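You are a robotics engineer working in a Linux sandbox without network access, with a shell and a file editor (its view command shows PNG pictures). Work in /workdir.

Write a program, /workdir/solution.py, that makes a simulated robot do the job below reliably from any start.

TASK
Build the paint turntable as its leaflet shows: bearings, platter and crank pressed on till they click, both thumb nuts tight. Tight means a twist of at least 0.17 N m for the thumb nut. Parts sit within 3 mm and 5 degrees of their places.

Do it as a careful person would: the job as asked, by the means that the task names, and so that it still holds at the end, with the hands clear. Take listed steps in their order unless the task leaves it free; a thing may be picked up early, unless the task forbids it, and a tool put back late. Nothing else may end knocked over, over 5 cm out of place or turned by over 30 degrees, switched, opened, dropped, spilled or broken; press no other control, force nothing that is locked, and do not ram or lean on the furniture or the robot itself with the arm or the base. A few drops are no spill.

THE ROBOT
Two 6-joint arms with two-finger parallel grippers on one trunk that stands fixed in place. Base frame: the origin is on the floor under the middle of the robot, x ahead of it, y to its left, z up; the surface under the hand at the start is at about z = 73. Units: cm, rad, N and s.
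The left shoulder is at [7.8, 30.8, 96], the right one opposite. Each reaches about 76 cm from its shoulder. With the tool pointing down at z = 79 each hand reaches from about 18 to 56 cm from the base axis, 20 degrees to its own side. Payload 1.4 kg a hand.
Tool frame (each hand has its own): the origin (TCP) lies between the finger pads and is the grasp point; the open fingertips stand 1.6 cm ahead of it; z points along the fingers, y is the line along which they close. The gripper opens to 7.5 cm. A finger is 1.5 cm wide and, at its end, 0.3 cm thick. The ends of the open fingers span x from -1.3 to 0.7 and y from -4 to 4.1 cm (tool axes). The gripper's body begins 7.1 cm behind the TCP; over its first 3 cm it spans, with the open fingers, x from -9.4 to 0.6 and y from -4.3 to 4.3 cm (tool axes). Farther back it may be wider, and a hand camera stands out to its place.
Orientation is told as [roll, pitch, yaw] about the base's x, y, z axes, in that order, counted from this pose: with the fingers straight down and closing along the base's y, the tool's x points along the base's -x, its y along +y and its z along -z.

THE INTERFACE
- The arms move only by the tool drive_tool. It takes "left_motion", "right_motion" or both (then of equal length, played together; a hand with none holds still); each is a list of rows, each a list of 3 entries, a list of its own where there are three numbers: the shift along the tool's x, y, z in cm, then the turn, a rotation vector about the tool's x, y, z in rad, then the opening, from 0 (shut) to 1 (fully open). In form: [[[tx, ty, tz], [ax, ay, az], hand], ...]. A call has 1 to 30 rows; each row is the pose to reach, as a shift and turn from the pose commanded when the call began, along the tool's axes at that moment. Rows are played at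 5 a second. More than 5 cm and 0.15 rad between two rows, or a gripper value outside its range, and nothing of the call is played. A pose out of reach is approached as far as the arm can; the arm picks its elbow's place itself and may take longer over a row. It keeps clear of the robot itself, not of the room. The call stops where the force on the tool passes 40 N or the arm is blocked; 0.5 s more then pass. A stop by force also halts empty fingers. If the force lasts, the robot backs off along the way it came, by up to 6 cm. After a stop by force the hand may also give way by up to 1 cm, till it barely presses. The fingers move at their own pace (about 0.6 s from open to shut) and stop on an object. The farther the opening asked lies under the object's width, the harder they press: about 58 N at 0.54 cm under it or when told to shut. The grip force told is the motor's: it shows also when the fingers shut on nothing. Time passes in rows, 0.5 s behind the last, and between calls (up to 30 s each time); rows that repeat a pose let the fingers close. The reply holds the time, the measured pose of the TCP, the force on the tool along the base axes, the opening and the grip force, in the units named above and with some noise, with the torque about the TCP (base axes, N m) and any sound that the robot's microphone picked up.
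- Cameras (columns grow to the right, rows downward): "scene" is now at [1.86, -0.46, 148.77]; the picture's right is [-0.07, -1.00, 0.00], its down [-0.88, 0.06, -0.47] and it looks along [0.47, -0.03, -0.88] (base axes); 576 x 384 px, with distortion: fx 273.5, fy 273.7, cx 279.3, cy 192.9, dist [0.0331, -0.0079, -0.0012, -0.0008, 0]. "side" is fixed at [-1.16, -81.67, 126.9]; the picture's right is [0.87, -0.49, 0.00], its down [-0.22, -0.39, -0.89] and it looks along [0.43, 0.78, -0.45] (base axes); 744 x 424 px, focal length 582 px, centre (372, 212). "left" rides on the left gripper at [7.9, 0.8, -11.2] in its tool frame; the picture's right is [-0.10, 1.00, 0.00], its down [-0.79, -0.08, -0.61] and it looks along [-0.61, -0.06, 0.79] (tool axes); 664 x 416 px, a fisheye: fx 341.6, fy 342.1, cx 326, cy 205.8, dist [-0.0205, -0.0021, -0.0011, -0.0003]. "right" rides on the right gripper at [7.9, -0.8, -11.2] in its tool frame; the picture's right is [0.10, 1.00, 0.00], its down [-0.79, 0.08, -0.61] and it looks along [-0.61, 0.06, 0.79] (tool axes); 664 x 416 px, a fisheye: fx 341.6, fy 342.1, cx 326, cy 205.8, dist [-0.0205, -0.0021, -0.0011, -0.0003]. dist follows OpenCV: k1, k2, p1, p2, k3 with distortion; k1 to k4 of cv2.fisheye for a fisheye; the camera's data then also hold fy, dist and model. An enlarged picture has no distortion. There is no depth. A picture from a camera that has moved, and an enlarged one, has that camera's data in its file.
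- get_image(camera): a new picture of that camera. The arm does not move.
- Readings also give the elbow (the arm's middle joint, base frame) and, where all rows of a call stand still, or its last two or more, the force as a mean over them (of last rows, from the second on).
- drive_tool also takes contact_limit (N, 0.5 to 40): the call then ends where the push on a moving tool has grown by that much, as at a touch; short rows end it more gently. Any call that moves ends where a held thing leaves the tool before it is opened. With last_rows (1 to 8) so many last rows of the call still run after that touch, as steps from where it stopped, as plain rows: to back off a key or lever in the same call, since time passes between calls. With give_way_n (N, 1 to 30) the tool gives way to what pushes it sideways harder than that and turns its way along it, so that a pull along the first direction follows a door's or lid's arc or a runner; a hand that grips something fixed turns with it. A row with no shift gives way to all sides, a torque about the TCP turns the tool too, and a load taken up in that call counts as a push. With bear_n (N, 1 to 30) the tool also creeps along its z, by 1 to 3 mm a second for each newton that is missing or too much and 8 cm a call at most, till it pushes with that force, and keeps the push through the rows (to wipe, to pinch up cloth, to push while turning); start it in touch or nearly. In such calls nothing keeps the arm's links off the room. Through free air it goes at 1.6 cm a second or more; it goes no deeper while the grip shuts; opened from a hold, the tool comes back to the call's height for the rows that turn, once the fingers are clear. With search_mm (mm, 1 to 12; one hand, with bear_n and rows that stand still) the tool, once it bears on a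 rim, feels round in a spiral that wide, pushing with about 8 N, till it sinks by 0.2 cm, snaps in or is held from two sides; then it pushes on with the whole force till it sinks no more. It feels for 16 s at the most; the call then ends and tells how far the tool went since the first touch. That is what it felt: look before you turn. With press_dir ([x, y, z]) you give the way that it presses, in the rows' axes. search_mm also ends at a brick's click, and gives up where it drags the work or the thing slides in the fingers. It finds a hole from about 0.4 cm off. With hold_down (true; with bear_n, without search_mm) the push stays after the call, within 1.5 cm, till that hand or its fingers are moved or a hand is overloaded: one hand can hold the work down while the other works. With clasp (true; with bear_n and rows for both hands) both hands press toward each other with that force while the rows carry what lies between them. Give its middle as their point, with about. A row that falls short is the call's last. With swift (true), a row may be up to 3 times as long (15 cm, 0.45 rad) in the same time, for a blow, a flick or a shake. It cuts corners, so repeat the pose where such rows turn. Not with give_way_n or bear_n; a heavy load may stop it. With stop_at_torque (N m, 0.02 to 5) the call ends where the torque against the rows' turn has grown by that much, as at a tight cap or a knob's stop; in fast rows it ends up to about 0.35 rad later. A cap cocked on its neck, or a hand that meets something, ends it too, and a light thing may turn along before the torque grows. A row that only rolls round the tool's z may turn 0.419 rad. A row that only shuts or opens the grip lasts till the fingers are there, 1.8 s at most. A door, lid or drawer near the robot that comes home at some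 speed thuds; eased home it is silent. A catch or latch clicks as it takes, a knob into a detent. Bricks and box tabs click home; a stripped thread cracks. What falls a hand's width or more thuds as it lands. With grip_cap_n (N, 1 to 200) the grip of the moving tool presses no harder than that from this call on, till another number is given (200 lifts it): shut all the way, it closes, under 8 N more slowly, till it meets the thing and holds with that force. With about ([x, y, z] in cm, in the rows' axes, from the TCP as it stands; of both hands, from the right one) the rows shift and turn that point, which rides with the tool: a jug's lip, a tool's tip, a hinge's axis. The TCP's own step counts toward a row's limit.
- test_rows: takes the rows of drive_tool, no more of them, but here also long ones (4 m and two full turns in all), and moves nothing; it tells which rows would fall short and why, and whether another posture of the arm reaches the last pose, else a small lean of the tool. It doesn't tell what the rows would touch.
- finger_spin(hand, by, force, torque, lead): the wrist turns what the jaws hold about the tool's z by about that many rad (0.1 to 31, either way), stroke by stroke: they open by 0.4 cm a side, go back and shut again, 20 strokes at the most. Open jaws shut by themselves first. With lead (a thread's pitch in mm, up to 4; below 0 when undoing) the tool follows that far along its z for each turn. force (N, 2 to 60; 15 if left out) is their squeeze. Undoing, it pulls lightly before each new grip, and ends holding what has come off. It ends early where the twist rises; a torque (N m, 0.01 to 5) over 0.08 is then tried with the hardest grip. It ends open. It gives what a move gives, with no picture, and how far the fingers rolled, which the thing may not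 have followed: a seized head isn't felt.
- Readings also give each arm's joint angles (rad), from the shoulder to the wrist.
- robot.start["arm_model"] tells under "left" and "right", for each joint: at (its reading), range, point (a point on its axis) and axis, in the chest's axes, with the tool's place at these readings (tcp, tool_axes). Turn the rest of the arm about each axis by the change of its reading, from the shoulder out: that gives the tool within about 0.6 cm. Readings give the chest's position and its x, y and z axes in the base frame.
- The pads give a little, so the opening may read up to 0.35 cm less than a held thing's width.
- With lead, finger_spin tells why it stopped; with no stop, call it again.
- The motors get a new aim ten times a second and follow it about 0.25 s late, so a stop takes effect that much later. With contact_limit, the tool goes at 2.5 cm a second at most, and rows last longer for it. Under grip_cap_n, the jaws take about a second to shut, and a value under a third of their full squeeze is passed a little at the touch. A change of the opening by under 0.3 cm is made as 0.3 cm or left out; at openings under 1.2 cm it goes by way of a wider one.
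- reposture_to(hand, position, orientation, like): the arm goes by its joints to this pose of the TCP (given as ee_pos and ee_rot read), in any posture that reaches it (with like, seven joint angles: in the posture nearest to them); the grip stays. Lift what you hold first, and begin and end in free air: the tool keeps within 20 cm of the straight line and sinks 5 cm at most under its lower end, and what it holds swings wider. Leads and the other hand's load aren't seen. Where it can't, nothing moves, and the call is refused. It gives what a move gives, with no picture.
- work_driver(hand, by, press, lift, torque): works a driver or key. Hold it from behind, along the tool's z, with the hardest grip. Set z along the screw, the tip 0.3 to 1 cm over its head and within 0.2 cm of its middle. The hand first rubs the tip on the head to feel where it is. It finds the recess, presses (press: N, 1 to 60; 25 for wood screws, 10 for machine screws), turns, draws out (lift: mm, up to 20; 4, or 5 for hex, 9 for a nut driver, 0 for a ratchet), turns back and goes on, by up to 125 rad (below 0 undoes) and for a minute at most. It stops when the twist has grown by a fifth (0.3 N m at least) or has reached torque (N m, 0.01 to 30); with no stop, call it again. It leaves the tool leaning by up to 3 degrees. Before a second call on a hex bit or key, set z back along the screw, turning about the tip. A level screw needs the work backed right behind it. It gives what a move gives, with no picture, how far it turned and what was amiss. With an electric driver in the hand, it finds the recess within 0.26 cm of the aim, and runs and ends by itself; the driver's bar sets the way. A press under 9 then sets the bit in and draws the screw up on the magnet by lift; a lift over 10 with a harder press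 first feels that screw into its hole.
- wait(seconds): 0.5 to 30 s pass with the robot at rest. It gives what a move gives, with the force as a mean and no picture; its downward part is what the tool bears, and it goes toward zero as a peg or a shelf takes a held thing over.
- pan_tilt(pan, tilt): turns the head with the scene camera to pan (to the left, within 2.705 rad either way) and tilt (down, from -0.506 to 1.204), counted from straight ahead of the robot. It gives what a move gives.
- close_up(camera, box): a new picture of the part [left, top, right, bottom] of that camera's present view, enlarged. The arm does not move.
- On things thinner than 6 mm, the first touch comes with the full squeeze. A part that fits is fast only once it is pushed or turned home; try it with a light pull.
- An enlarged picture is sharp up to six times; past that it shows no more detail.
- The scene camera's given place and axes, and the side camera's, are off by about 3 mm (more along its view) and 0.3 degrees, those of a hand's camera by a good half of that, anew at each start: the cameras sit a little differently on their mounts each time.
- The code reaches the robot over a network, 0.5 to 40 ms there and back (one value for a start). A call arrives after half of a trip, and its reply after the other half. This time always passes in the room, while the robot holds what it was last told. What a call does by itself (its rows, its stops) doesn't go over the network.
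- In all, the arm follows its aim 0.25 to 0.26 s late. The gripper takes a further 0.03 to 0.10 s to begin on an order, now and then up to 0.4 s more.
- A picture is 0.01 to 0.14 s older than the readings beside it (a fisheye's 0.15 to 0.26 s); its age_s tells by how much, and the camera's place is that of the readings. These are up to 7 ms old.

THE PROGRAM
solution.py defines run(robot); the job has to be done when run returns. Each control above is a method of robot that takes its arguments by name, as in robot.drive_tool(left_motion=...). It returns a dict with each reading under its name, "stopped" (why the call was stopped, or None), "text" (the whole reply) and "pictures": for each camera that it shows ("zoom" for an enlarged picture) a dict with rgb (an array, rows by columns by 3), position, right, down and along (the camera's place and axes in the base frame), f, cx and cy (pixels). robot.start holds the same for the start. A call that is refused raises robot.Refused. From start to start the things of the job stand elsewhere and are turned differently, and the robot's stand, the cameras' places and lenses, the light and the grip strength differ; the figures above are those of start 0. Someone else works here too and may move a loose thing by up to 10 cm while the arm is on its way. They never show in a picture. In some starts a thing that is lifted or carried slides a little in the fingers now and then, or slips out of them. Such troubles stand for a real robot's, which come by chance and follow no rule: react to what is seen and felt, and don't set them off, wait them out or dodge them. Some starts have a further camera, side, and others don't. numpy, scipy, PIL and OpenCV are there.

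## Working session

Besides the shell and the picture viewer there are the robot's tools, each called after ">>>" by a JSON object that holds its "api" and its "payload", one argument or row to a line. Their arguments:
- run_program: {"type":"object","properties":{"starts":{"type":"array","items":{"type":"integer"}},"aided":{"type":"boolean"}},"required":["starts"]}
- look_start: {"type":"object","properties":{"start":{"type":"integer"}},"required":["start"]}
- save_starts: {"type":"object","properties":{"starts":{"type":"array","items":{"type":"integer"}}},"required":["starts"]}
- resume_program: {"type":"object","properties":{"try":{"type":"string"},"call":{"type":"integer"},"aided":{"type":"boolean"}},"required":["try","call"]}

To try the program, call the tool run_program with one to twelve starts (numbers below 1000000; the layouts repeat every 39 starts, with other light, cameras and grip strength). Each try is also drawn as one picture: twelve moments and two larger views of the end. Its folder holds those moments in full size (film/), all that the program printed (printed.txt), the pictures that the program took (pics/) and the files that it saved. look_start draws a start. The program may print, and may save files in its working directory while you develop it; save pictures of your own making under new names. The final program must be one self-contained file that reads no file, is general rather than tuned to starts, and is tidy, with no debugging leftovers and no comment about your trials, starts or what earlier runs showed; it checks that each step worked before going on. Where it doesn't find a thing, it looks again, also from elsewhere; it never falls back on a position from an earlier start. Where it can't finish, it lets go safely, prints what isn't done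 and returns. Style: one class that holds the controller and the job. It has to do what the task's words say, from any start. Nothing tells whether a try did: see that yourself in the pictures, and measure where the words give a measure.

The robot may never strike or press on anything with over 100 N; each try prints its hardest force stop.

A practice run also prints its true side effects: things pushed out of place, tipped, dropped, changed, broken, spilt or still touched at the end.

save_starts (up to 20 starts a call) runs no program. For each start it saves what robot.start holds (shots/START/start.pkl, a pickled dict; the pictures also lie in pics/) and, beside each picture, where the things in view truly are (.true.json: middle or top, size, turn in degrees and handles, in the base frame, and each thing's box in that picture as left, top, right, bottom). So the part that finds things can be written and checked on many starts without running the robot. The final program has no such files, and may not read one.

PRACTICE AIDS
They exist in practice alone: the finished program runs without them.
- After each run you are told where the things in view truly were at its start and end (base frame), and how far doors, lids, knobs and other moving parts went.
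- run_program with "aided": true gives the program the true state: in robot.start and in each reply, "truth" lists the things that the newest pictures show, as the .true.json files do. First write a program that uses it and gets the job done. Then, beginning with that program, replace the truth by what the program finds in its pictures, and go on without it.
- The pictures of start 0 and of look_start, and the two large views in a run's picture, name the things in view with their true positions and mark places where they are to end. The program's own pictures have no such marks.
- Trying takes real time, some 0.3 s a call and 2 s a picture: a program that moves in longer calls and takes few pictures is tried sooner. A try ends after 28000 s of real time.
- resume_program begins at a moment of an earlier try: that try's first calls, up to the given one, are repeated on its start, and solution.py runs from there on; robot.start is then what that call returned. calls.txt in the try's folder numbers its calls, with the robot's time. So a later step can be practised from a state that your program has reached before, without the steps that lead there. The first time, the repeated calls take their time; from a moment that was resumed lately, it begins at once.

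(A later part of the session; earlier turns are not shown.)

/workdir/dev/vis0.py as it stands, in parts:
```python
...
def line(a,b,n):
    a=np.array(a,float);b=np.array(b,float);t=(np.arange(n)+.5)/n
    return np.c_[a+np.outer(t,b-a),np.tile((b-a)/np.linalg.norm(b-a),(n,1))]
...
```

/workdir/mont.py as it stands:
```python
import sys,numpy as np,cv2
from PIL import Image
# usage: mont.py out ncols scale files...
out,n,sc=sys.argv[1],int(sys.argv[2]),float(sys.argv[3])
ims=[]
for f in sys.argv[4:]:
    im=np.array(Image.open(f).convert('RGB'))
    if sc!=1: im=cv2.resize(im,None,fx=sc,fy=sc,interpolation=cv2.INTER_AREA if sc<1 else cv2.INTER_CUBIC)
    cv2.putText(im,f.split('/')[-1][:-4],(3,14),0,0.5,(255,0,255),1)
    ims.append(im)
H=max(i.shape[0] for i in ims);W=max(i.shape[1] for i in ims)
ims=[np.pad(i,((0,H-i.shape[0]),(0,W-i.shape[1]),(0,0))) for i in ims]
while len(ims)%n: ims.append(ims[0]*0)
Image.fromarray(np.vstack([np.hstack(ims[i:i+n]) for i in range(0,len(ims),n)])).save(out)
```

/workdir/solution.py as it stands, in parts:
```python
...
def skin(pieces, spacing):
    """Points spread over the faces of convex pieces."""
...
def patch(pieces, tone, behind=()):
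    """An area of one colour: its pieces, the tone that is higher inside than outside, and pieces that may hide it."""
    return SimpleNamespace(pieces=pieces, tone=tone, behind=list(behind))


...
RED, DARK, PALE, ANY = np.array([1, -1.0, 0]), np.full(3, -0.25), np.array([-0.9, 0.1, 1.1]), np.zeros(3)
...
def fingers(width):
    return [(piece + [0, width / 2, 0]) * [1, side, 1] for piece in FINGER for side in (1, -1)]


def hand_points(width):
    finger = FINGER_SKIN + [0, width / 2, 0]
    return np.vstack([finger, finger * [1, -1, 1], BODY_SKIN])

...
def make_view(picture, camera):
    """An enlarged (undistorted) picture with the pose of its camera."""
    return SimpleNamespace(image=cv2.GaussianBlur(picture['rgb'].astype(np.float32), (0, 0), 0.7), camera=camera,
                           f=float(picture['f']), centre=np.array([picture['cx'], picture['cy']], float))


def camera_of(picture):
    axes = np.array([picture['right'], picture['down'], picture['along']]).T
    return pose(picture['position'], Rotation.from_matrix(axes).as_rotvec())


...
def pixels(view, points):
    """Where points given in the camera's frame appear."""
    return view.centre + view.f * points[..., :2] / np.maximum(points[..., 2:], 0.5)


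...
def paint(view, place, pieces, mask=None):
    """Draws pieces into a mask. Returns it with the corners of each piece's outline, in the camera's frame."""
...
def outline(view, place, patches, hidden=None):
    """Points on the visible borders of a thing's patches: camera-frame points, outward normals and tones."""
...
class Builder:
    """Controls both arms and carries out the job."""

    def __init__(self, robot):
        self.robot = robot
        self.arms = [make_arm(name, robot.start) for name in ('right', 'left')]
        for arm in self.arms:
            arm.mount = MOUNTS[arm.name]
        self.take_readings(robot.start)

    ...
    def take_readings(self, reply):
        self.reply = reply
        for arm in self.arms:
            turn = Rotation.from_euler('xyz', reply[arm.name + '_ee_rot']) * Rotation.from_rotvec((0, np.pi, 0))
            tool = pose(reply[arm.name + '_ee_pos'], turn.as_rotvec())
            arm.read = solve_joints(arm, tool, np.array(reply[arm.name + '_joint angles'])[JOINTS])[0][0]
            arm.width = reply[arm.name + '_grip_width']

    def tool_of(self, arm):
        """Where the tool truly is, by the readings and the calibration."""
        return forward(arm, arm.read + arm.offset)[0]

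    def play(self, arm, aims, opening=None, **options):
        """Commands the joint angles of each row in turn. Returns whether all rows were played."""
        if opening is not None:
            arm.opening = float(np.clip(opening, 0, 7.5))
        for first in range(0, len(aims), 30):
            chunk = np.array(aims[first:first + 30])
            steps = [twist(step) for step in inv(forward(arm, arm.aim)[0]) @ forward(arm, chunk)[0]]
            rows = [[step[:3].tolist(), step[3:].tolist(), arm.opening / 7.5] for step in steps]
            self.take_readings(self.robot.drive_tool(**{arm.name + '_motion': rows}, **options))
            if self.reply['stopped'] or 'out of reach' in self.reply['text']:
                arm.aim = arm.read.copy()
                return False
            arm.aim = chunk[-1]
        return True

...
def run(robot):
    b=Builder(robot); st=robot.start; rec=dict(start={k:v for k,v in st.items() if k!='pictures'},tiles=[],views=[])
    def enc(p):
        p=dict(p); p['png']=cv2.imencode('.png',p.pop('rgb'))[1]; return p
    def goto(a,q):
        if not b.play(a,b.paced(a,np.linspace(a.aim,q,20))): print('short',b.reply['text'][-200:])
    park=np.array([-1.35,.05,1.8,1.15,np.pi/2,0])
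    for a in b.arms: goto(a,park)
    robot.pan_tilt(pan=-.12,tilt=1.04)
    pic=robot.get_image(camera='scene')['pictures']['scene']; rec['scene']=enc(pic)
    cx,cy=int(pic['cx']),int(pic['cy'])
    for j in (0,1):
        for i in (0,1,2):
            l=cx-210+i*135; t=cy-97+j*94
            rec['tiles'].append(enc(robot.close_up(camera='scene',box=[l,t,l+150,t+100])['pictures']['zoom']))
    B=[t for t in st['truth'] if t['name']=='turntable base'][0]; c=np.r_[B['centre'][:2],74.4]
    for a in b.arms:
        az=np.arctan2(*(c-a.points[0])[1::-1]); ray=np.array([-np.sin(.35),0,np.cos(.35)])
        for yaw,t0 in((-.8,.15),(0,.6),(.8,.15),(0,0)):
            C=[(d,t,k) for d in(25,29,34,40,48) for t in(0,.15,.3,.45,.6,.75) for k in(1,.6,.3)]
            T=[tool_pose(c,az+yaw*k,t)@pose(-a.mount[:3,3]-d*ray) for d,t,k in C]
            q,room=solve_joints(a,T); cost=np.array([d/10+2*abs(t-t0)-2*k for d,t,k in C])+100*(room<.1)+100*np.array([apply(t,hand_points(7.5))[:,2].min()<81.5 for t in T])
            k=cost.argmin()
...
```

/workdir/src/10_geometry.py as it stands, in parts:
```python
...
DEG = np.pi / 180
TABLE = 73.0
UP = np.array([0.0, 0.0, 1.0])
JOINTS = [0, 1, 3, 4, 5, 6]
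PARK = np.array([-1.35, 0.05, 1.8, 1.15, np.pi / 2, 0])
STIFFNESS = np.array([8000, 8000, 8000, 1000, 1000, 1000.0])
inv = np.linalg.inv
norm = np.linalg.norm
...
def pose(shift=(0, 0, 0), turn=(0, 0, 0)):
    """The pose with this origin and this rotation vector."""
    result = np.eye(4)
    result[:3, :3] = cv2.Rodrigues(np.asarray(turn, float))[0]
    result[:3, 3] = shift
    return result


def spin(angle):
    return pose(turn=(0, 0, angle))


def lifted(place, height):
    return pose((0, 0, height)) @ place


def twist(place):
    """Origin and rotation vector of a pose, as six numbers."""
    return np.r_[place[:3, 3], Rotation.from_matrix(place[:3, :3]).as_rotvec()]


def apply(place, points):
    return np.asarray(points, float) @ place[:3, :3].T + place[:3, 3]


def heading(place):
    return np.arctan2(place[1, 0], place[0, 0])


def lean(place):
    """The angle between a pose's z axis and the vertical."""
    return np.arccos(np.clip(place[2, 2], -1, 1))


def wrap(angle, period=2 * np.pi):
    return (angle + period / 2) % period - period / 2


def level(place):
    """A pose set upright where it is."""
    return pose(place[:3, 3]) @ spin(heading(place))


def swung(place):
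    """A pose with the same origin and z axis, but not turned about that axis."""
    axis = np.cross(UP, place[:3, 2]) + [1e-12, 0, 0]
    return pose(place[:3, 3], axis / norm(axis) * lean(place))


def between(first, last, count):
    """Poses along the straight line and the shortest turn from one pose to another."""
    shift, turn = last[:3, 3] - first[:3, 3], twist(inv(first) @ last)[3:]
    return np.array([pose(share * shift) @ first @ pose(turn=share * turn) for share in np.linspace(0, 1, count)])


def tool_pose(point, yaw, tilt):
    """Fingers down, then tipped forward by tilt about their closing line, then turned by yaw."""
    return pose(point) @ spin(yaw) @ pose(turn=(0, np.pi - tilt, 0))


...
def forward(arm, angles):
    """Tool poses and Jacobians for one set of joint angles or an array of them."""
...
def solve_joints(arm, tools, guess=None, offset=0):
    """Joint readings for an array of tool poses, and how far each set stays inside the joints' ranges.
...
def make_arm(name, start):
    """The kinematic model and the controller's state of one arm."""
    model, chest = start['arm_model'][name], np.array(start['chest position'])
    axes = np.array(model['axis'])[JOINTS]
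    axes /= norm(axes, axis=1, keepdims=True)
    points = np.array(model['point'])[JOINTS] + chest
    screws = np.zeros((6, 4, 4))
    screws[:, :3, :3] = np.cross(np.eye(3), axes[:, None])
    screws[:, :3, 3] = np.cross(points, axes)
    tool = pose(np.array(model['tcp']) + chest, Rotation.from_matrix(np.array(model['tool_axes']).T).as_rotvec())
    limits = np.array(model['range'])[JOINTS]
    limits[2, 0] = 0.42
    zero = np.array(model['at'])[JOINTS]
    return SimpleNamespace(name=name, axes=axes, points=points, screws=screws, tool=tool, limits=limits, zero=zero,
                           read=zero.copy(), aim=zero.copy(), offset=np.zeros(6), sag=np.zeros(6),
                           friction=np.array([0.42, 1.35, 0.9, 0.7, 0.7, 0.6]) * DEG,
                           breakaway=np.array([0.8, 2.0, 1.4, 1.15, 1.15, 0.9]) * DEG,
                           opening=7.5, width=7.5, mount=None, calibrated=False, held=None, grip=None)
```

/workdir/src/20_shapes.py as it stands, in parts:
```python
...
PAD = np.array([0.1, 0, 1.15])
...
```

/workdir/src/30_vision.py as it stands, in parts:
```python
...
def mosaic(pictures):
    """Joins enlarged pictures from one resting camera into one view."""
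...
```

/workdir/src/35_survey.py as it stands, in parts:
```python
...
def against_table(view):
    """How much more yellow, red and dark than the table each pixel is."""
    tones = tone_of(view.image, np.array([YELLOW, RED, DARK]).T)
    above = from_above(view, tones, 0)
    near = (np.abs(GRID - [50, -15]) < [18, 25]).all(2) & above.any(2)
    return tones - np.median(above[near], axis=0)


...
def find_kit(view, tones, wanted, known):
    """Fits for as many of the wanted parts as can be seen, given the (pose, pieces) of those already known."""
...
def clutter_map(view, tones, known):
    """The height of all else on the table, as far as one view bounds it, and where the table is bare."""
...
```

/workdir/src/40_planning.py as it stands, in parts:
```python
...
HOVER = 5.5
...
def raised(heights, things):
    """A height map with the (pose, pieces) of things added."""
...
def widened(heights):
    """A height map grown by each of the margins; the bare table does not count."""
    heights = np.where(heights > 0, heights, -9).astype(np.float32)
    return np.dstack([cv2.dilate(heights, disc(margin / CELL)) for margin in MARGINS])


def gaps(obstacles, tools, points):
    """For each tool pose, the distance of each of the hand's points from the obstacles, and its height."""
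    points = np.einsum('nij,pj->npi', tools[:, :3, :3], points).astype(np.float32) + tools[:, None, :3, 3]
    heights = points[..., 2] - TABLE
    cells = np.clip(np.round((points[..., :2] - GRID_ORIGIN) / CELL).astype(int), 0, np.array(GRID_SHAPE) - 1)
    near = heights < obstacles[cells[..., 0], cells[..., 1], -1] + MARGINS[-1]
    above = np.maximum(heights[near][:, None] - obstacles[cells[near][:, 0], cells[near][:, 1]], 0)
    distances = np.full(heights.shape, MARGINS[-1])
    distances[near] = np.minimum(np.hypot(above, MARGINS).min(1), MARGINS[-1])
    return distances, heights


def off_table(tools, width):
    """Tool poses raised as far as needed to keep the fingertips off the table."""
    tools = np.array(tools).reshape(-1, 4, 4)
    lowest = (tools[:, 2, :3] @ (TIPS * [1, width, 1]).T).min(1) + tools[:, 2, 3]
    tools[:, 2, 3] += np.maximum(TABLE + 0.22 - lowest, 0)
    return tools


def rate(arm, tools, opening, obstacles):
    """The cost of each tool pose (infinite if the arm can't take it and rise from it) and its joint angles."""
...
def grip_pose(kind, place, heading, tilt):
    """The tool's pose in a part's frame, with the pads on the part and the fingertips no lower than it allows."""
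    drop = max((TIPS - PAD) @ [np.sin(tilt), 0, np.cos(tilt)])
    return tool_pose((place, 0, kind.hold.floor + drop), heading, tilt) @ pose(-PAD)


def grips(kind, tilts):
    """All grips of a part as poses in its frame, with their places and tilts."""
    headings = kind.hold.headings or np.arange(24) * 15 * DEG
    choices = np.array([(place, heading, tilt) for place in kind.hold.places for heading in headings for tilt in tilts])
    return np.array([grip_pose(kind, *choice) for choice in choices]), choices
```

```bash
cd /workdir && cat > src/50_control.py <<'EOF'


class Setback(Exception):
    """A step did not work and may be tried again."""


class Builder:
    """Controls both arms and carries out the job."""

    def __init__(self, robot):
        self.robot = robot
        self.arms = [make_arm(name, robot.start) for name in ('right', 'left')]
        self.take_readings(robot.start)
        self.lenses = robot.start['pictures']
        for arm in self.arms:
            arm.mount = inv(self.tool_of(arm)) @ camera_of(self.lenses[arm.name])
        self.base, self.parts, self.clutter, self.bare = None, [], None, None

    # ------------------------------------------------------------ moving

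    def take_readings(self, reply):
        self.reply = reply
        for arm in self.arms:
            turn = Rotation.from_euler('xyz', reply[arm.name + '_ee_rot']) * Rotation.from_rotvec((0, np.pi, 0))
            tool = pose(reply[arm.name + '_ee_pos'], turn.as_rotvec())
            arm.read = solve_joints(arm, tool, np.array(reply[arm.name + '_joint angles'])[JOINTS])[0][0]
            arm.width = reply[arm.name + '_grip_width']

    def tool_of(self, arm):
        """Where the tool truly is, by the readings and the calibration."""
        return forward(arm, arm.read + arm.offset)[0]

    def speeds_of(self, arm, point):
        """How a point that rides with the tool shifts and turns with each joint."""
        tool, jacobian = forward(arm, arm.read + arm.offset)
        jacobian[:3] += np.cross(jacobian[3:], point - tool[:3, 3], axis=0)
        return jacobian

    def play(self, arm, aims, opening=None, **options):
        """Commands the joint angles of each row in turn."""
        if opening is not None:
            arm.opening = float(np.clip(opening, 0, 7.5))
        for first in range(0, len(aims), 30):
            chunk = np.array(aims[first:first + 30])
            steps = [twist(step) for step in inv(forward(arm, arm.aim)[0]) @ forward(arm, chunk)[0]]
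            rows = [[step[:3].tolist(), step[3:].tolist(), arm.opening / 7.5] for step in steps]
            self.take_readings(self.robot.drive_tool(**{arm.name + '_motion': rows}, **options))
            if self.reply['stopped'] or 'out of reach' in self.reply['text']:
                arm.aim = arm.read.copy()
                raise Setback(f"the {arm.name} arm stopped: {self.reply['stopped'] or 'out of reach'}")
            arm.aim = chunk[-1]

    def paced(self, arm, aims, speed):
        """Rows from the present aim through these aims, easing in and out, with the tool no faster than speed."""
        aims = np.array([arm.aim, *aims])
        tools = forward(arm, aims)[0]
        shifts = norm(np.diff(tools[:, :3, 3], axis=0), axis=1)
        turns = Rotation.from_matrix(tools[1:, :3, :3] @ tools[:-1, :3, :3].transpose(0, 2, 1)).magnitude()
        cost = np.max([shifts / (0.2 * speed), turns / 0.125, np.abs(np.diff(aims, axis=0)).max(1) / 0.2], 0)
        cost = np.r_[0, np.cumsum(cost + 1e-9)]
        count = int(cost[-1] + 1) + (cost[-1] > 1.5)
        steps = np.minimum(1, np.minimum(np.arange(1, count + 1), np.arange(count, 0, -1)) / 2)
        marks = np.cumsum(steps) / steps.sum() * cost[-1]
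        return list(np.array([np.interp(marks, cost, joint) for joint in aims.T]).T)

    def follow(self, arm, path, speed, opening=None, free=True):
        """Takes the joints along a path, aiming ahead by what friction and sag hold back; in free air it learns these."""
        way = np.sign(np.gradient(path, axis=0)) * (np.ptp(path, axis=0) > 0.15 * DEG)
        aims = path + arm.sag + way * arm.friction
        self.play(arm, self.paced(arm, aims, speed) + [aims[-1]], opening)
        if free:
            miss = np.clip(path[-1] - arm.read, -DEG, DEG) * (np.abs(path[-1] - path[len(path) // 2]) > 0.5 * DEG)
            arm.sag += 0.4 * miss
            arm.friction += 0.12 * miss * way[-1]

    def path_through(self, arm, tools):
        path, room = solve_joints(arm, tools, arm.read, arm.offset)
        if room[1:].min() < -0.03:
            raise Setback(f'a pose lies beyond the {arm.name} arm')
        return path

    def glide(self, arm, tool, speed=8.0, opening=None, free=True):
        """Moves the tool along a straight line."""
        self.follow(arm, self.path_through(arm, between(self.tool_of(arm), tool, 7)), speed, opening, free)

    def rise(self, arm, height=HOVER, speed=10.0):
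        self.glide(arm, lifted(self.tool_of(arm), height), speed, free=False)

    def relax(self, arm, opening=None, rows=1):
        """Aims at where the arm is, so that it presses on nothing."""
        self.play(arm, self.paced(arm, [arm.read + arm.sag], 12) + [arm.read + arm.sag] * rows, opening)

    def obstacles(self, without=()):
        things = [(part.place, part.kind.bulk) for part in [self.base, *self.parts]
                  if part and not any(part is other for other in [*without, *(arm.held for arm in self.arms)])]
        return widened(raised(self.clutter, things))

    def travel(self, arm, goal, opening=None):
        """Goes by the joints to a pose, arching over what stands in between; the other arm makes room first."""
        for other in self.arms:
            if other is not arm and np.abs(other.read - PARK).max() > 0.1 and goal is not PARK:
                self.travel(other, PARK)
        shares = np.linspace(0, 1, 31)[:, None]
        path = straight = arm.read + shares * (goal - arm.read)
        if self.clutter is not None:
            points, obstacles, best = hand_points(max(arm.width, opening or 0)), self.obstacles(), -np.inf
            if arm.held:
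                points = np.vstack([points, apply(arm.grip, skin(arm.held.kind.bulk, 1.0))])
            for lift, fold in ((0, 0), (0.06, 0), (0.12, 0.03), (0.2, 0.05), (0.2, 0.2), (0.32, 0.1), (0.45, 0.3)):
                arch = straight + np.sin(np.pi * shares) ** 0.6 * [0, -lift, fold, 0, 0, 0]
                distances, heights = gaps(obstacles, forward(arm, arch + arm.offset)[0], points)
                room = np.minimum(distances, heights - 1).min(1)
                spare = (room - np.minimum(2.5, np.minimum(room[0] + 8 * shares, room[-1] + 8 - 8 * shares)[:, 0]))[1:-1].min()
                if spare > best + 0.05:
                    path, best = arch, spare
                if spare > -0.1:
                    break
        self.follow(arm, path, 20, opening)

    def nudge(self, arm, point, target, turn=None, tolerance=0.025):
        """Brings a point of the tool over a target by short pulses of the wrist, which its friction turns into fine steps.

        Over means on the arc along which the shoulder alone lowers it. turn is a wanted turn about the vertical.
        """
        first, joints = self.tool_of(arm), [3, 4] if turn is None else [3, 4, 5]
        wanted = before = None
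        for _ in range(8):
            tool = self.tool_of(arm)
            now = apply(tool, point)
            speeds = self.speeds_of(arm, now)
            onto_level = np.c_[np.eye(2), -speeds[:2, 1] / speeds[2, 1]]
            error, effect = onto_level @ (target - now), onto_level @ speeds[:3, joints]
            if turn is not None:
                error = np.r_[error, 5 * (turn - twist(tool @ inv(first))[5])]
                effect = np.vstack([effect, 5 * speeds[5, joints]])
            if wanted is not None:
                gone = np.linalg.solve(effect, before - error)
                arm.breakaway[joints] += np.clip(np.sign(wanted) * (wanted - gone), -0.15 * DEG, 0.15 * DEG) * (wanted != 0)
                arm.breakaway = np.clip(arm.breakaway, arm.friction, arm.friction + 1.2 * DEG)
            if norm(error) < tolerance:
                return
            wanted, before = np.linalg.solve(effect, error), error
            wanted *= np.abs(wanted) * norm(effect, axis=0) > 0.4 * tolerance
            pulse, centre = np.zeros(6), arm.read + arm.sag
            pulse[joints] = np.sign(wanted) * (arm.breakaway[joints] + np.minimum(np.abs(wanted) / 0.45, 2.2 * DEG))
            lead_in = self.paced(arm, [centre], 12) if np.abs(arm.aim - centre)[:3].max() > 0.4 * DEG else []
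            self.play(arm, lead_in + [centre + pulse, centre + np.pad(wanted, (3, 3 - len(joints)))])

    def pushing(self, arm, point, force):
        """The aim with which the arm, staying where it is, pushes down at a point with this force."""
        deflection = -force * self.speeds_of(arm, point)[2] / STIFFNESS
        return arm.read + arm.sag + deflection + np.clip(deflection, -arm.friction, arm.friction)

    def lower(self, arm, depth, force=0.0):
        """Lowers the tool by the shoulder alone, which leaves the wrist as it was set."""
        speeds = self.speeds_of(arm, self.tool_of(arm)[:3, 3])[2, 1]
        aim = arm.read + arm.sag
        aim[1] += np.sign(-speeds) * arm.friction[1] - depth / speeds - force * speeds / STIFFNESS[1]
        self.play(arm, self.paced(arm, [aim], 3) + [aim])

    # ------------------------------------------------------------ looking

    def look(self, arm, point, radius):
        """An enlarged picture from the hand's camera of what lies within radius of a point."""
        lens, camera = self.lenses[arm.name], self.tool_of(arm) @ arm.mount
        ray = apply(inv(camera), point)
        middle = [lens['cx'], lens['cy']] + lens['f'] * np.arctan2(norm(ray[:2]), ray[2]) * ray[:2] / norm(ray[:2])
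        size = np.array(lens['rgb'].shape[1::-1])
        half = int(np.clip(lens['f'] * np.arctan2(radius, norm(ray)), 56, 195))
        middle = np.clip(middle, half, size - half).astype(int)
        reply = self.robot.close_up(camera=arm.name, box=[int(edge) for edge in (*(middle - half), *(middle + half))])
        return make_view(reply['pictures']['zoom'], camera)

    def in_the_way(self, arm, view, part):
        """The fingers, and the other parts that stand between the camera and a part."""
        middle, camera = apply(part.place, part.kind.middle), view.camera[:3, 3]
        nearer = [other for other in self.parts if other is not part and other.seat is None and other is not arm.held
                  and (apply(other.place, other.kind.middle) - middle) @ (camera - middle) > 0
                  and norm(other.place[:3, 3] - middle) < 8]
        return [(self.tool_of(arm), fingers(arm.width))] + [(other.place, other.kind.bulk) for other in nearer]

    def assembly(self):
        """The patches of the base with what is fitted to it."""
        fitted = [part for part in self.parts if part.seat is not None]
        patches = [patch(each.pieces, each.tone, each.behind + [apply(part.seat, piece) for part in fitted
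                                                                for piece in part.kind.bulk]) for each in BASE.patches]
        above = [apply(part.seat, piece) for part in fitted if part.kind is not BEARING for piece in part.kind.bulk]
        for part in fitted:
            if part.kind is BEARING:
                patches += [patch([apply(part.seat, each.pieces[0])], each.tone, POSTS + above) for each in BEARING.patches[:2]]
        return patches

    def set_base(self, place):
        self.base.place = level(place)
        self.base.place[2, 3] = TABLE + 1.4
        for part in self.parts:
            if part.seat is not None:
                part.place = self.base.place @ part.seat

    def scene_view(self, pan, tilt):
        """A sharp picture of the table from the head, with both arms out of the way."""
        for arm in self.arms:
            if np.abs(arm.read - PARK).max() > 0.1:
                self.travel(arm, PARK)
        self.take_readings(self.robot.pan_tilt(pan=pan, tilt=tilt))
        x, y = int(self.lenses['scene']['cx']), int(self.lenses['scene']['cy'])
        boxes = [[x + left, y + top, x + left + 150, y + top + 100] for top in (-97, -3) for left in (-210, -75, 60)]
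        return mosaic([self.robot.close_up(camera='scene', box=box)['pictures']['zoom'] for box in boxes])

    def survey(self, pan=-0.12, tilt=1.04):
        """Finds the base, the loose parts and the clutter anew."""
        view = self.scene_view(pan, tilt)
        tones, wanted = against_table(view), list(KIT)
        self.parts = [part for part in self.parts if part.seat is not None or any(part is arm.held for arm in self.arms)]
        for part in self.parts:
            wanted.pop([kind is part.kind for kind in wanted].index(True))
        if self.base:
            wanted.pop(0)
        known = [(part.place, part.kind.bulk) for part in [self.base, *self.parts] if part]
        for part in find_kit(view, tones, wanted, known):
            known.append((part.place, part.kind.bulk))
            part.seat = None
            if part.kind is BASE:
                self.base = part
                self.set_base(part.place)
            else:
                self.parts.append(part)
        self.clutter, self.bare = clutter_map(view, tones, known)

    def calibrate(self, arm):
        """Finds the camera's seat from the fingers, and the joints' offsets from several views of the base."""
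        centre, obstacles, seen = self.base.place[:3, 3], self.obstacles(), []
        bearing = np.arctan2(*(centre - arm.points[0])[1::-1])
        ray, prior = np.array([-np.sin(0.35), 0, np.cos(0.35)]), self.base.place
        for swing, tip in ((0, 0.6), (-0.8, 0.15), (0.8, 0.15), (0, 0)):
            choices = np.array([(distance, tilt, share) for distance in (25, 29, 34, 40, 48)
                                for tilt in np.arange(6) * 0.15 for share in (1, 0.6, 0.3)])
            tools = np.array([tool_pose(centre, bearing + swing * share, tilt) @ pose(-arm.mount[:3, 3] - distance * ray)
                              for distance, tilt, share in choices])
            angles, room = solve_joints(arm, tools, offset=arm.offset)
            distances, heights = gaps(obstacles, tools, hand_points(7.5))
            costs = choices[:, 0] / 10 + 2 * np.abs(choices[:, 1] - tip) - 2 * choices[:, 2]
            costs[(room < 0.1) | (heights.min(1) < 8.5) | (distances.min(1) < 3)] = np.inf
            if np.isinf(costs.min()):
                continue
            self.travel(arm, angles[costs.argmin()], 7.5)
            tool = self.tool_of(arm)
            if not seen:
                match = fit(self.look(arm, tool[:3, 3], 5.5), [tool], [patch(fingers(arm.width), DARK)], 0.6,
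                            [0.2, 0.2, 0.2, 0.003, 0.003, 0.003])
                if match.score > 0.35:
                    arm.mount = inv(match.place) @ tool @ arm.mount
            view = self.look(arm, centre, 14)
            turns = (0,) if seen else (0, -0.05, 0.05, -0.1, 0.1)
            match = fit(view, [self.base.place @ spin(turn) for turn in turns], self.assembly(), 4,
                        [2, 2, 2, 0.06, 0.06, 0.06], [(tool, fingers(arm.width))])
            if match.score > 0.3:
                seen.append((arm.read.copy(), inv(tool) @ match.place))
                arm.offset, place = joint_offsets(arm, seen, prior)
                self.set_base(place)
        if len(seen) < 2:
            raise Setback(f'the {arm.name} camera does not find the base')
        arm.calibrated = True
EOF
cat >> src/10_geometry.py <<'EOF'


def joint_offsets(arm, seen, prior):
    """The offsets that make (readings, pose in the tool's frame) of a level thing agree, and that thing's pose."""
    def placed(values):
        return prior @ pose((*values[6:8], 0), (0, 0, values[8]))

    def misses(values):
        views = [twist(inv(placed(values)) @ forward(arm, read + values[:6])[0] @ local) for read, local in seen]
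        return np.r_[(np.array(views) / [0.12, 0.12, 0.12, 0.012, 0.005, 0.005]).ravel(),
                     values / ([2.5 * DEG] * 6 + [0.4, 0.4, 0.01])]

    values = least_squares(misses, np.r_[arm.offset, 0, 0, 0], loss='soft_l1', f_scale=2).x
    return values[:6], placed(values)
EOF
cat > src/60_handling.py <<'EOF'

    # ------------------------------------------------------------ choosing grips

    def opening_for(self, kind):
        return min(kind.hold.width + 1.8, 7.5)

    def pick_options(self, part, arm, tilts):
        """The grips of a part where it lies: poses in the world, choices, costs and joint angles."""
        kind = part.kind
        holds, choices = grips(kind, tilts)
        opening = self.opening_for(kind)
        tools = off_table((part.place if kind.hold.headings else swung(part.place)) @ holds, opening)
        costs, angles = rate(arm, tools, opening, self.obstacles([part]))
        return SimpleNamespace(tools=tools, holds=holds, choices=choices, costs=costs + np.abs(choices[:, 0]) * (kind is COVER),
                               angles=angles)

    def place_costs(self, part, arm, goal, pick, obstacles):
        """For each grip, the cost of the best way to hold the part at its goal."""
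        kind = part.kind
        width = kind.hold.width + 1
        if kind is COVER:
            return rate(arm, lifted(goal, 0.3) @ pick.holds, width, obstacles)[0]
        tilts = np.unique(pick.choices[:, 2])
        holds = np.array([spin(turn) @ grip_pose(kind, kind.hold.places[0], (kind.hold.headings or [0])[0], tilt)
                          for tilt in tilts for turn in np.arange(24) * 15 * DEG])
        costs = rate(arm, lifted(goal, 0.3) @ holds, width, obstacles)[0].reshape(len(tilts), -1).min(1)
        return costs[np.searchsorted(tilts, pick.choices[:, 2])]

    def plan(self, part, goal, arms):
        """The cheapest arm and grip that take a part straight to its goal."""
        best, obstacles = None, self.obstacles([part])
        for arm in arms:
            pick = self.pick_options(part, arm, TILTS)
            if np.isfinite(pick.costs.min()):
                costs = pick.costs + self.place_costs(part, arm, goal, pick, obstacles) + (pick.choices[:, 2] / 0.3) ** 2
                costs += 0.3 * norm(pick.angles - arm.read, axis=1) + 2 * (not arm.calibrated)
                k = costs.argmin()
                if best is None or costs[k] < best.cost:
                    best = SimpleNamespace(arm=arm, cost=costs[k], tool=pick.tools[k], choice=pick.choices[k])
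        return best

    # ------------------------------------------------------------ picking up

    def see_part(self, arm, part, reach):
        """Measures a loose part with the hand's camera. Returns whether it is there."""
        kind = part.kind
        middle = apply(part.place, kind.middle)
        view = self.look(arm, middle, norm(np.ptp(kind.corners, axis=0)) / 2 + reach)
        guesses = [part.place]
        if kind in GEARS and reach > 1:
            guesses += [part.place @ spin(kind.period * share) for share in (1 / 3, 2 / 3)]
        tip = 0.1 if kind in GEARS + [CRANK] or lean(part.place) > 0.1 else 0.02
        spread = [0.7, 0.7, 0.5 if kind in GEARS + [CRANK] else 0.2, tip, tip, 0.1]
        match = fit(view, guesses, kind.patches, reach, spread, self.in_the_way(arm, view, part))
        if match.score > 0.3:
            part.place = match.place
        return match.score > 0.3

    def see_grip(self, arm, view, reach, spread):
        """Measures how the held part sits in the hand."""
        tool = self.tool_of(arm)
        match = fit(view, [tool @ arm.grip], arm.held.kind.patches, reach, spread, [(tool, fingers(arm.width))])
        if match.score > 0.25:
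            arm.grip = inv(tool) @ match.place
        return match.score > 0.25

    def check_hold(self, arm):
        if abs(arm.width - arm.held.kind.hold.width) > 0.45:
            raise Setback(f'the {arm.held.kind.name} is not in the fingers')

    def pick(self, arm, part, tool):
        """Takes a part with the tool at this pose, corrected by what the hand's camera shows on the way."""
        kind, opening = part.kind, self.opening_for(part.kind)
        frame = (lambda: part.place) if kind.hold.headings else (lambda: swung(part.place))
        hold = inv(frame()) @ tool
        self.travel(arm, solve_joints(arm, lifted(tool, HOVER), offset=arm.offset)[0][0], opening)
        for reach, height in ((2.5, 1.6), (0.6, 0)):
            if not self.see_part(arm, part, reach):
                raise Setback(f'the {kind.name} is not where it was')
            tool = off_table(frame() @ hold, opening)[0]
            if norm((tool - self.tool_of(arm))[:2, 3]) > 0.5:
                self.glide(arm, pose((*(tool - self.tool_of(arm))[:2, 3], 0)) @ self.tool_of(arm))
            self.glide(arm, lifted(tool, height), 5)
        miss = apply(tool, PAD) - apply(self.tool_of(arm), PAD)
        if norm(miss[:2]) > 0.12 or miss[2] < -0.1:
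            self.nudge(arm, PAD, apply(tool, PAD) + max(-miss[2], 0) * 0 * UP, tolerance=0.08)
            miss = apply(tool, PAD) - apply(self.tool_of(arm), PAD)
            if miss[2] < -0.1:
                self.lower(arm, -miss[2])
        self.relax(arm, 0, 3)
        arm.held, arm.grip = part, inv(self.tool_of(arm)) @ part.place
        self.check_hold(arm)
        arm.grip = squared(kind, arm.grip)
        self.rise(arm)
        self.check_hold(arm)
        middle = apply(self.tool_of(arm) @ arm.grip, kind.middle)
        view = self.look(arm, middle, norm(np.ptp(kind.corners, axis=0)) / 2 + 0.4)
        if not self.see_grip(arm, view, 0.8, [0.3, 0.3, 0.3, 0.08, 0.08, 0.08]):
            raise Setback(f'the {kind.name} is not seen in the hand')

    def let_go(self, arm, spare=1.0):
        self.relax(arm)
        self.relax(arm, arm.width + spare, 2)
        part, arm.held = arm.held, None
        part.place = self.tool_of(arm) @ arm.grip

    # ------------------------------------------------------------ putting in place

    def see_base(self, arm, view, guess, reach, spread):
        tool = self.tool_of(arm)
        blockers = [(tool, fingers(arm.width))] + ([(tool @ arm.grip, arm.held.kind.bulk)] if arm.held else [])
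        match = fit(view, [guess], self.assembly(), reach, spread, blockers)
        if match.score < 0.25:
            raise Setback('the base is not where it was')
        self.set_base(match.place)
        return match.place

    def look_at_work(self, arm):
        return self.look(arm, apply(self.tool_of(arm), PAD + [1.5, 0, 1]), 7.5)

    def carry_to(self, arm, seat, entry):
        """Brings the held part over its seat, turned as suits the arm best."""
        kind = arm.held.kind
        turns = [0] if kind is COVER else np.arange(36) * 10 * DEG
        tools = np.array([self.base.place @ seat @ spin(turn) @ inv(arm.grip) for turn in turns])
        costs, angles = rate(arm, pose(0.3 * UP) @ tools, kind.hold.width + 1, self.obstacles())
        over = pose((entry + 2 - seat[2, 3]) * UP) @ tools
        costs[solve_joints(arm, over, angles, arm.offset)[1] < 0.03] = np.inf
        k = np.argmin(costs + 0.2 * norm(angles - arm.read, axis=1))
        if np.isinf(costs[k]):
            raise Setback(f'the {kind.name} does not reach its place in this grip')
        self.travel(arm, solve_joints(arm, over[k], angles[k], arm.offset)[0][0])

    def line_up(self, arm, seat, entry):
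        """Sets the held part just over the mouth of its seat, by the camera. Returns the base's pose as seen there."""
        kind, base, gap = arm.held.kind, self.base.place, 0.4
        for attempt in range(7):
            self.check_hold(arm)
            view = self.look_at_work(arm)
            if not self.see_grip(arm, view, 0.6, [0.05, 0.05, 0.05, 0.01, 0.01, 0.02]):
                raise Setback(f'the {kind.name} is not seen in the hand')
            base = self.see_base(arm, view, base, *((1.5, [0.5, 0.5, 0.3, 0.01, 0.01, 0.02]) if attempt == 0
                                                    else (0.4, [0.1, 0.1, 0.06, 0.005, 0.005, 0.005])))
            now = self.tool_of(arm) @ arm.grip
            local = inv(base) @ now
            mouth = base @ pose((seat[0, 3], 0, entry)) @ spin(0 if kind is COVER else heading(local))
            arc = self.speeds_of(arm, now[:3, 3])[:3, 1]
            arc /= arc[2]
            above = now[2, 3] - mouth[2, 3]
            miss = norm(mouth[:3, 3] + above * arc - now[:3, 3])
            turn = -heading(local) if kind is COVER else None
            if not 0.12 < above < 0.7 or miss > 0.45 or lean(local) > (0.02 if kind is COVER else 0.04):
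                self.glide(arm, pose(gap * arc) @ mouth @ inv(arm.grip), 4)
                now = self.tool_of(arm) @ arm.grip
                turn = wrap(heading(mouth) - heading(now)) if kind is COVER else None
            elif miss + 5 * abs(turn or 0) < 0.04 + 0.006 * attempt:
                break
            self.nudge(arm, arm.grip[:3, 3], mouth[:3, 3], turn)
        return base

    def height_in(self, arm, base):
        """How high the held part's foot is over the base's top."""
        return (inv(base) @ self.tool_of(arm) @ arm.grip)[2, 3]
EOF
cat >> src/40_planning.py <<'EOF'


TILTS = np.array([-25, -16, -8, 0, 8, 16, 24, 32, 40, 46]) * DEG


def squared(kind, grip):
    """A part's pose in the tool's frame once the closing pads have centred it and turned it flat against them."""
    if kind.hold.headings:
        across = grip[:3, np.abs(grip[1, :2]).argmax()]
        across = across * np.sign(across[1])
    else:
        across = np.array([0, 1, 0]) - grip[1, 2] * grip[:3, 2]
    pivot = apply(grip, [kind.hold.places[0], 0, kind.hold.floor + 0.45])
    return pose(pivot * [1, 0, 1], np.cross(across / norm(across), [0, 1, 0])) @ pose(-pivot) @ grip
EOF
cat > dev/wrap.py <<'EOF'


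# ======================= dev wrapper =======================
import pickle, os, sys, time, traceback, functools
np.set_printoptions(precision=2, suppress=True, linewidth=200)
_LOG = open('log.txt', 'w'); _S = SimpleNamespace(calls=0, clock=0, depth=0, b=None, pic=0, view=None, truth=None)
def log(*a): print(f'[{_S.calls:4d} {_S.clock:6.1f}] ' + ' ' * _S.depth + ' '.join(str(x) for x in a), file=_LOG, flush=True)
class _Robot:
    def __init__(s, r): s.r = r; s.start = r.start; s.Refused = r.Refused
    def __getattr__(s, n):
        f = getattr(s.r, n)
        def g(**k):
            _S.calls += 1; rep = f(**k); _S.clock = rep.get('clock', _S.clock)
            if rep.get('truth'): _S.truth = rep['truth']
            if n != 'close_up':
                extra = [l for l in rep['text'].split('\n') if l.strip() and not l.startswith(('left_', 'right_', 'clock', 'chest', 'head'))]
                if rep.get('stopped') or extra or n not in ('drive_tool',): log('  >', n, rep.get('stopped'), ' / '.join(extra)[:400])
            return rep
        return g
def _gam(im): return (255 * (np.clip(im, 0, 255) / 255) ** .8).astype(np.uint8)
_fit = fit
def fit(view, guesses, patches, reach, spread, blockers=()):
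    m = _fit(view, guesses, patches, reach, spread, blockers)
    if hasattr(view, 'n'):
        d = twist(inv(guesses[0]) @ m.place)
        log(f'fit pic{view.n} score {m.score:.2f} n {m.count} d(mm) {d[:3]*10} (deg) {d[3:]/DEG} at {m.place[:3,3]} lean {lean(m.place)/DEG:.1f}')
        mask = np.zeros(view.image.shape[:2], np.uint8)
        for pl, pc in blockers: paint(view, pl, pc, mask)
        for p in pixels(view, outline(view, m.place, patches, mask)[0]):
            cv2.circle(view.drawn, tuple(np.round(p * 16).astype(int)), 10, (255, 0, 255), -1, cv2.LINE_AA, 4)
        cv2.imwrite(f'v{view.n:03d}.jpg', view.drawn[..., ::-1])
        view.fits.append(dict(guesses=guesses, reach=reach, spread=spread, blockers=blockers, patches=patches, place=m.place, score=m.score))
        pickle.dump(dict(jpg=view.jpg, camera=view.camera, f=view.f, centre=view.centre, fits=view.fits), open(f'v{view.n:03d}.pkl', 'wb'))
    return m
_look = Builder.look
def _look2(self, arm, point, radius):
    raw = {}; cu = self.robot.close_up
    class R:
        def close_up(s, **k): r = cu(**k); raw['p'] = r['pictures']['zoom']; return r
    keep = self.robot; self.robot = R()
    try: v = _look(self, arm, point, radius)
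    finally: self.robot = keep
    v.n = _S.calls; v.drawn = _gam(v.image); v.fits = []; v.jpg = cv2.imencode('.jpg', raw['p']['rgb'], [1, 97])[1]
    cv2.putText(v.drawn, str(v.n), (5, 25), 0, .9, (255, 255, 0), 2); cv2.imwrite(f'v{v.n:03d}.jpg', v.drawn[..., ::-1])
    return v
Builder.look = _look2
def _short(x):
    if isinstance(x, SimpleNamespace): return getattr(x, 'name', None) or getattr(getattr(x, 'kind', None), 'name', None) or ('%s c%.1f %s' % (x.arm.name, x.cost, x.choice * [1, 57.3, 57.3]) if hasattr(x, 'choice') else 'ns')
    if isinstance(x, np.ndarray): return str(x[:3, 3]) if x.shape == (4, 4) else str(x) if x.size < 8 else 'arr'
    if isinstance(x, (list, tuple)): return '[' + ','.join(_short(y) for y in x[:3]) + ']'
    return f'{x:.2f}' if isinstance(x, float) else str(x)[:30]
def _trace(name):
    f = getattr(Builder, name)
    def g(self, *a, **k):
        head = name + '(' + ', '.join(_short(x) for x in a) + ')'; leaf = name in LEAF; c0 = _S.calls
        if not leaf: log(head)
        _S.depth += 1
        try: r = f(self, *a, **k)
        except Exception as e:
            log('!!', name, type(e).__name__, e) if not getattr(e, 'told', 0) else None; e.told = 1; raise
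        finally: _S.depth -= 1
        tail = ''
        if a and hasattr(a[0], 'read'):
            arm = a[0]; t = self.tool_of(arm)
            tail = f"tcp {t[:3,3]} w {arm.width} F {self.reply[arm.name+'_wrist_force']}"
            if name == 'glide': e = twist(inv(a[1]) @ t); tail += f' err(mm) {(t-a[1])[:3,3]*10} deg {e[3:]/DEG}'
            if name == 'nudge': tail += f' pulses {_S.calls-c0} d(mm) {(apply(t,a[1])-a[2])*10} brk {arm.breakaway[3:]/DEG}'
            if name == 'travel': tail += f' q {arm.read/DEG} miss {(arm.read-a[1])/DEG}'
            if name == 'calibrate': tail = f'offset {arm.offset/DEG} mount {arm.mount[:3,3]} base {self.base.place[:3,3]} fr {arm.friction/DEG} sag {arm.sag/DEG}'
            if arm.held and self.base and name in ('lower', 'line_up', 'sink', 'nudge'):
                base = r if name == 'line_up' else getattr(_S, 'base', self.base.place); _S.base = base
                l = inv(base) @ t @ arm.grip; tail += f' part {l[:3,3]} lean {lean(l)/DEG:.1f} hd {heading(l)/DEG:.1f}'
        if leaf or name in TAIL: log(head if leaf else '=' + name, '' if r is None else '-> ' + _short(r), tail)
        return r
    setattr(Builder, name, g)
LEAF = {'glide', 'nudge', 'travel', 'lower', 'plan', 'relax'}
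TAIL = {'calibrate', 'line_up', 'sink', 'press', 'pick'}
QUIET = {'take_readings', 'tool_of', 'speeds_of', 'play', 'paced', 'follow', 'path_through', 'obstacles', 'pushing', 'look', 'in_the_way', 'assembly', 'set_base', 'opening_for', 'pick_options', 'place_costs', 'check_hold', 'look_at_work', 'height_in', 'see_grip', 'see_base', 'see_part', 'rise', 'scene_view', 'loose', 'heard'}
for _n in list(vars(Builder)):
    if not _n.startswith('_') and _n not in QUIET and callable(getattr(Builder, _n)): _trace(_n)
_KINDS = {k.name: k for k in KIT}
class _P(pickle.Pickler):
    def persistent_id(s, o): return o.name if any(o is k for k in KIT) else None
class _U(pickle.Unpickler):
    def persistent_load(s, n): return _KINDS[n]
def checkpoint(b):
    d = {k: v for k, v in vars(b).items() if k != 'robot'}
    d['lenses'] = {n: dict(p, rgb=np.zeros(p['rgb'].shape[:2] + (0,), np.uint8)) for n, p in d['lenses'].items()}
    _P(open(f'ck{_S.calls:04d}.pkl', 'wb')).dump(d); log('CHECKPOINT', _S.calls)
def restore(robot, path):
    b = Builder.__new__(Builder); vars(b).update(_U(open(path, 'rb')).load()); b.robot = _Robot(robot); _S.calls = int(path[-8:-4]); return b
EOF
cat > dev/x1.py <<'EOF'
def run(robot):
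    b = Builder(_Robot(robot)); b.survey()
    log([(p.kind.name, p.place[:3, 3]) for p in b.parts])
    part = [p for p in b.parts if p.kind is BEARING][0]; seat = pose((POCKETS[0], 0, -0.4))
    plan = b.plan(part, b.base.place @ seat, b.arms); arm = plan.arm
    b.calibrate(arm); checkpoint(b)
    plan = b.plan(part, b.base.place @ seat, [arm])
    b.pick(arm, part, plan.tool); checkpoint(b)
    b.carry_to(arm, seat, 0); base = b.line_up(arm, seat, 0); checkpoint(b)
    b.lower(arm, b.height_in(arm, base) + 0.15, 2)
    v = b.look_at_work(arm); b.see_grip(arm, v, 0.6, [0.05, 0.05, 0.05, 0.01, 0.01, 0.02]); base = b.see_base(arm, v, base, 0.4, [0.1, 0.1, 0.06, 0.005, 0.005, 0.005])
    log(twist(inv(base) @ b.tool_of(arm) @ arm.grip)); checkpoint(b)
    print(open('log.txt').read()[-100:])
EOF
cat > mk.sh <<'EOF'
#!/bin/sh
# mk.sh [dev script]: builds solution.py from src (with the dev wrapper and script if one is given)
cd /workdir
if [ -n "$1" ]; then cat src/[1-8]*.py dev/wrap.py "$1" > solution.py; else cat src/*.py > solution.py; fi
python -m py_compile solution.py
EOF
chmod +x mk.sh; ./mk.sh dev/x1.py
```

```text
(no output)
```

>>> {"api": "run_program", "payload": {
  "starts": [12]
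}}

```text
start 12: the program crashed; ended at 31 s after 21 calls; force stops 0; side effects: none; picture: runs/017_start12/film.png
truly, at the start (base frame, cm): turntable base middle [36.6, -10.3, 75.8], turned -84.0 degrees; blue gear middle [52.0, -9.0, 76.0], turned -90.0 degrees; yellow gear middle [47.4, -27.5, 74.7], turned -9.0 degrees; green gear middle [37.5, -27.9, 75.3], turned 158.0 degrees; spacer sleeve middle [51.9, 18.3, 74.0], turned 34.0 degrees; spacer sleeve middle [59.4, 4.9, 74.0], turned -28.0 degrees; clear cover middle [26.9, -8.5, 74.6], turned -89.0 degrees; ball bearing middle [33.9, 11.6, 73.4], turned 151.0 degrees; ball bearing middle [21.7, 7.3, 73.4], turned -113.0 degrees; ball bearing middle [21.2, -2.5, 73.4], turned -124.0 degrees; thumb nut middle [28.0, 10.8, 73.7], turned 15.0 degrees; thumb nut middle [43.5, -17.4, 73.7], turned 87.0 degrees; white platter middle [46.8, 10.8, 74.0], turned 134.0 degrees; red crank middle [46.1, 2.3, 73.9], turned -174.0 degrees; blue pipe middle [31.5, -38.5, 78.1], turned 90.0 degrees; white pipe middle [36.5, -38.5, 78.1], turned 90.0 degrees
truly, at the end (base frame, cm): turntable base middle [36.6, -10.3, 75.8], turned -84.0 degrees; blue gear middle [52.0, -9.0, 76.0], turned -90.0 degrees; yellow gear middle [47.4, -27.5, 74.7], turned -9.0 degrees; green gear middle [37.5, -27.9, 75.3], turned 158.0 degrees; spacer sleeve middle [51.9, 18.3, 74.0], turned 34.0 degrees; spacer sleeve middle [59.4, 4.9, 74.0], turned -28.0 degrees; clear cover middle [26.9, -8.5, 74.6], turned -89.0 degrees; ball bearing middle [33.9, 11.6, 73.4], turned 151.0 degrees; ball bearing middle [21.7, 7.3, 73.4], turned -113.0 degrees; ball bearing middle [21.2, -2.5, 73.4], turned -124.0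 degrees; thumb nut middle [28.0, 10.8, 73.7], turned 15.0 degrees; thumb nut middle [43.5, -17.4, 73.7], turned 87.0 degrees; white platter middle [46.8, 10.8, 74.0], turned 134.0 degrees; red crank middle [46.1, 2.3, 73.9], turned -174.0 degrees; blue pipe middle [31.5, -38.5, 78.1], turned 90.0 degrees; white pipe middle [36.5, -38.5, 78.1], turned 90.0 degrees
Traceback (most recent call last):
  File "solution.py", line 1277, in run
    b.pick(arm, part, plan.tool); checkpoint(b)
    ~~~~~~^^^^^^^^^^^^^^^^^^^^^^
  File "solution.py", line 1236, in g
    try: r = f(self, *a, **k)
             ~^^^^^^^^^^^^^^^
  File "solution.py", line 1094, in pick
    raise Setback(f'the {kind.name} is not where it was')
<run_path>.Setback: the bearing is not where it was
```

```bash
cd /workdir && cut -c1-250 runs/017_start12/log.txt | grep -v "> drive_tool None" ; grep "> drive" runs/017_start12/log.txt | head -2; head -5 runs/017_start12/calls.txt | cut -c1-150; python mont.py pics/m.png 3 0.7 runs/017_start12/v*.jpg
```

```text
[   0    0.0] survey()
[   1    3.4]  travel(right, [-1.35  0.05  1.8   1.15  1.57  0.  ])  tcp [ 11.73 -57.03  96.99] w 7.5 F [2.1, -3.2, 1.6] q [-77.77   2.72 103.24  65.61  90.38  -0.19] miss [-0.42 -0.14  0.11 -0.28  0.38 -0.19]
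[   2    6.5]  travel(left, [-1.35  0.05  1.8   1.15  1.57  0.  ])  tcp [12.12 56.79 96.96] w 7.5 F [2.6, 6.3, 2.6] q [-77.23   2.69 103.35  65.84  89.82  -0.05] miss [ 0.12 -0.17  0.22 -0.05 -0.18 -0.05]
[   3    7.7]    > pan_tilt None 
[   9    7.7] [('cover', array([26.68, -8.1 , 74.31])), ('blue gear', array([52.27, -8.59, 73.  ])), ('yellow gear', array([ 47.24, -26.99,  73.01])), ('green gear', array([ 37.43, -27.45,  73.01])), ('platter', array([46.65, 11.24, 73.01])), ('crank
[   9    7.7] plan(bearing, [36.11 -5.57 74.  ], [right,left]) -> right c10.2 [ 0.  0. 16.] 
[   9    7.7] calibrate(right)
[  10   18.5]  travel(right, [ 0.62 -0.09  2.59  0.05  1.59  0.03], 7.50)  tcp [ 29.54 -13.34  84.18] w 7.5 F [4.3, 1.5, -0.1] q [ 35.68  -5.8  148.04   3.81  91.44   2.98] miss [ 0.31 -0.38 -0.11  0.89  0.37  1.42]
[  11   18.5]  fit pic11 score 0.46 n 115 d(mm) [-3.83  1.44  1.78] (deg) [-0.09  0.02  0.07] at [ 29.81 -13.    84.25] lean 146.0
[  12   18.5]  fit pic12 score 0.21 n 526 d(mm) [ 1.35  2.19 15.03] (deg) [ 1.75  2.59 -0.19] at [36.76 -9.93 75.9 ] lean 3.1
[  13   21.5]  travel(right, [0.61 0.42 1.77 0.85 1.68 0.82], 7.50)  tcp [34.61 -8.64 85.95] w 7.5 F [-5.7, -3.9, -1.0] q [ 34.7   24.76 101.28  48.5   96.53  46.52] miss [-0.11  0.53  0.09 -0.21  0.23 -0.33]
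[  14   21.5]  fit pic14 score 0.61 n 115 d(mm) [-0.04  0.03  0.12] (deg) [-0.04  0.02  0.02] at [34.62 -8.64 85.94] lean 171.5
[  15   21.5]  fit pic15 score 0.47 n 583 d(mm) [-8.77  4.4   2.78] (deg) [ 2.65  2.48 -0.74] at [36.88 -8.91 74.68] lean 3.6
[  16   25.8]  travel(right, [ 0.59  0.35  1.86  0.77  1.45 -0.77], 7.50)  tcp [ 35.26 -11.76  86.19] w 7.5 F [4.5, 4.2, -0.1] q [ 34.08  19.99 106.94  43.98  82.79 -44.01] miss [-0.01  0.05  0.2  -0.41 -0.04  0.09]
[  17   25.8]  fit pic17 score 0.54 n 481 d(mm) [-0.73  1.68  1.55] (deg) [0.54 0.27 0.42] at [36.45 -9.89 74.55] lean 0.6
[  18   28.3]  travel(right, [0.6  0.55 1.56 0.98 1.55 0.02], 7.50)  tcp [35.68 -9.38 86.45] w 7.5 F [-5.7, -4.7, -1.5] q [34.42 31.75 89.39 55.87 88.71  0.5 ] miss [-0.06 -0.04  0.2  -0.03 -0.14 -0.91]
[  19   28.3]  fit pic19 score 0.49 n 548 d(mm) [-0.23 -4.06 -1.61] (deg) [-0.04 -0.47 -0.66] at [35.73 -9.94 74.24] lean 0.5
[  19   28.3] =calibrate  offset [ 0.07  1.05 -0.79  2.7   1.03 -0.67] mount [  8.19  -0.9  -11.39] base [ 35.93 -10.11  74.4 ] fr [0.33 1.23 0.91 0.75 0.68 0.62] sag [ 0.04 -0.01 -0.2   0.01 -0.02  0.14]
[  19   28.3] CHECKPOINT 19
[  19   28.3] plan(bearing, [35.52 -5.86 74.  ], [right]) -> right c7.8 [ 0.  0. 16.] 
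[  19   28.3] pick(right, bearing, [20.87 -2.12 74.93])
[  20   30.8]  travel(right, [1.09 0.32 2.16 0.47 1.8  1.09], 4.40)  tcp [20.8  -2.25 80.47] w 4.4 F [3.8, 5.0, -1.2] q [ 62.25  18.49 124.    27.17 102.69  61.72] miss [-0.16 -0.1   0.    0.32 -0.39 -0.5 ]
[  21   30.8]  fit pic21 score 0.01 n 508 d(mm) [-0.58 -1.44 -0.27] (deg) [-0.02  0.03 -0.14] at [21.03 -2.26 72.97] lean 0.1
[  21   30.8]  !! pick Setback the bearing is not where it was
[   1    3.4]     > drive_tool None right joints allow a turn about the tool's z of: [2.094, -2.094]
[   2    6.5]     > drive_tool None left joints allow a turn about the tool's z of: [2.094, -2.094]
1 3.4 s drive_tool
2 6.5 s drive_tool
3 7.7 s pan_tilt
4 7.7 s close_up
5 7.8 s close_up
```

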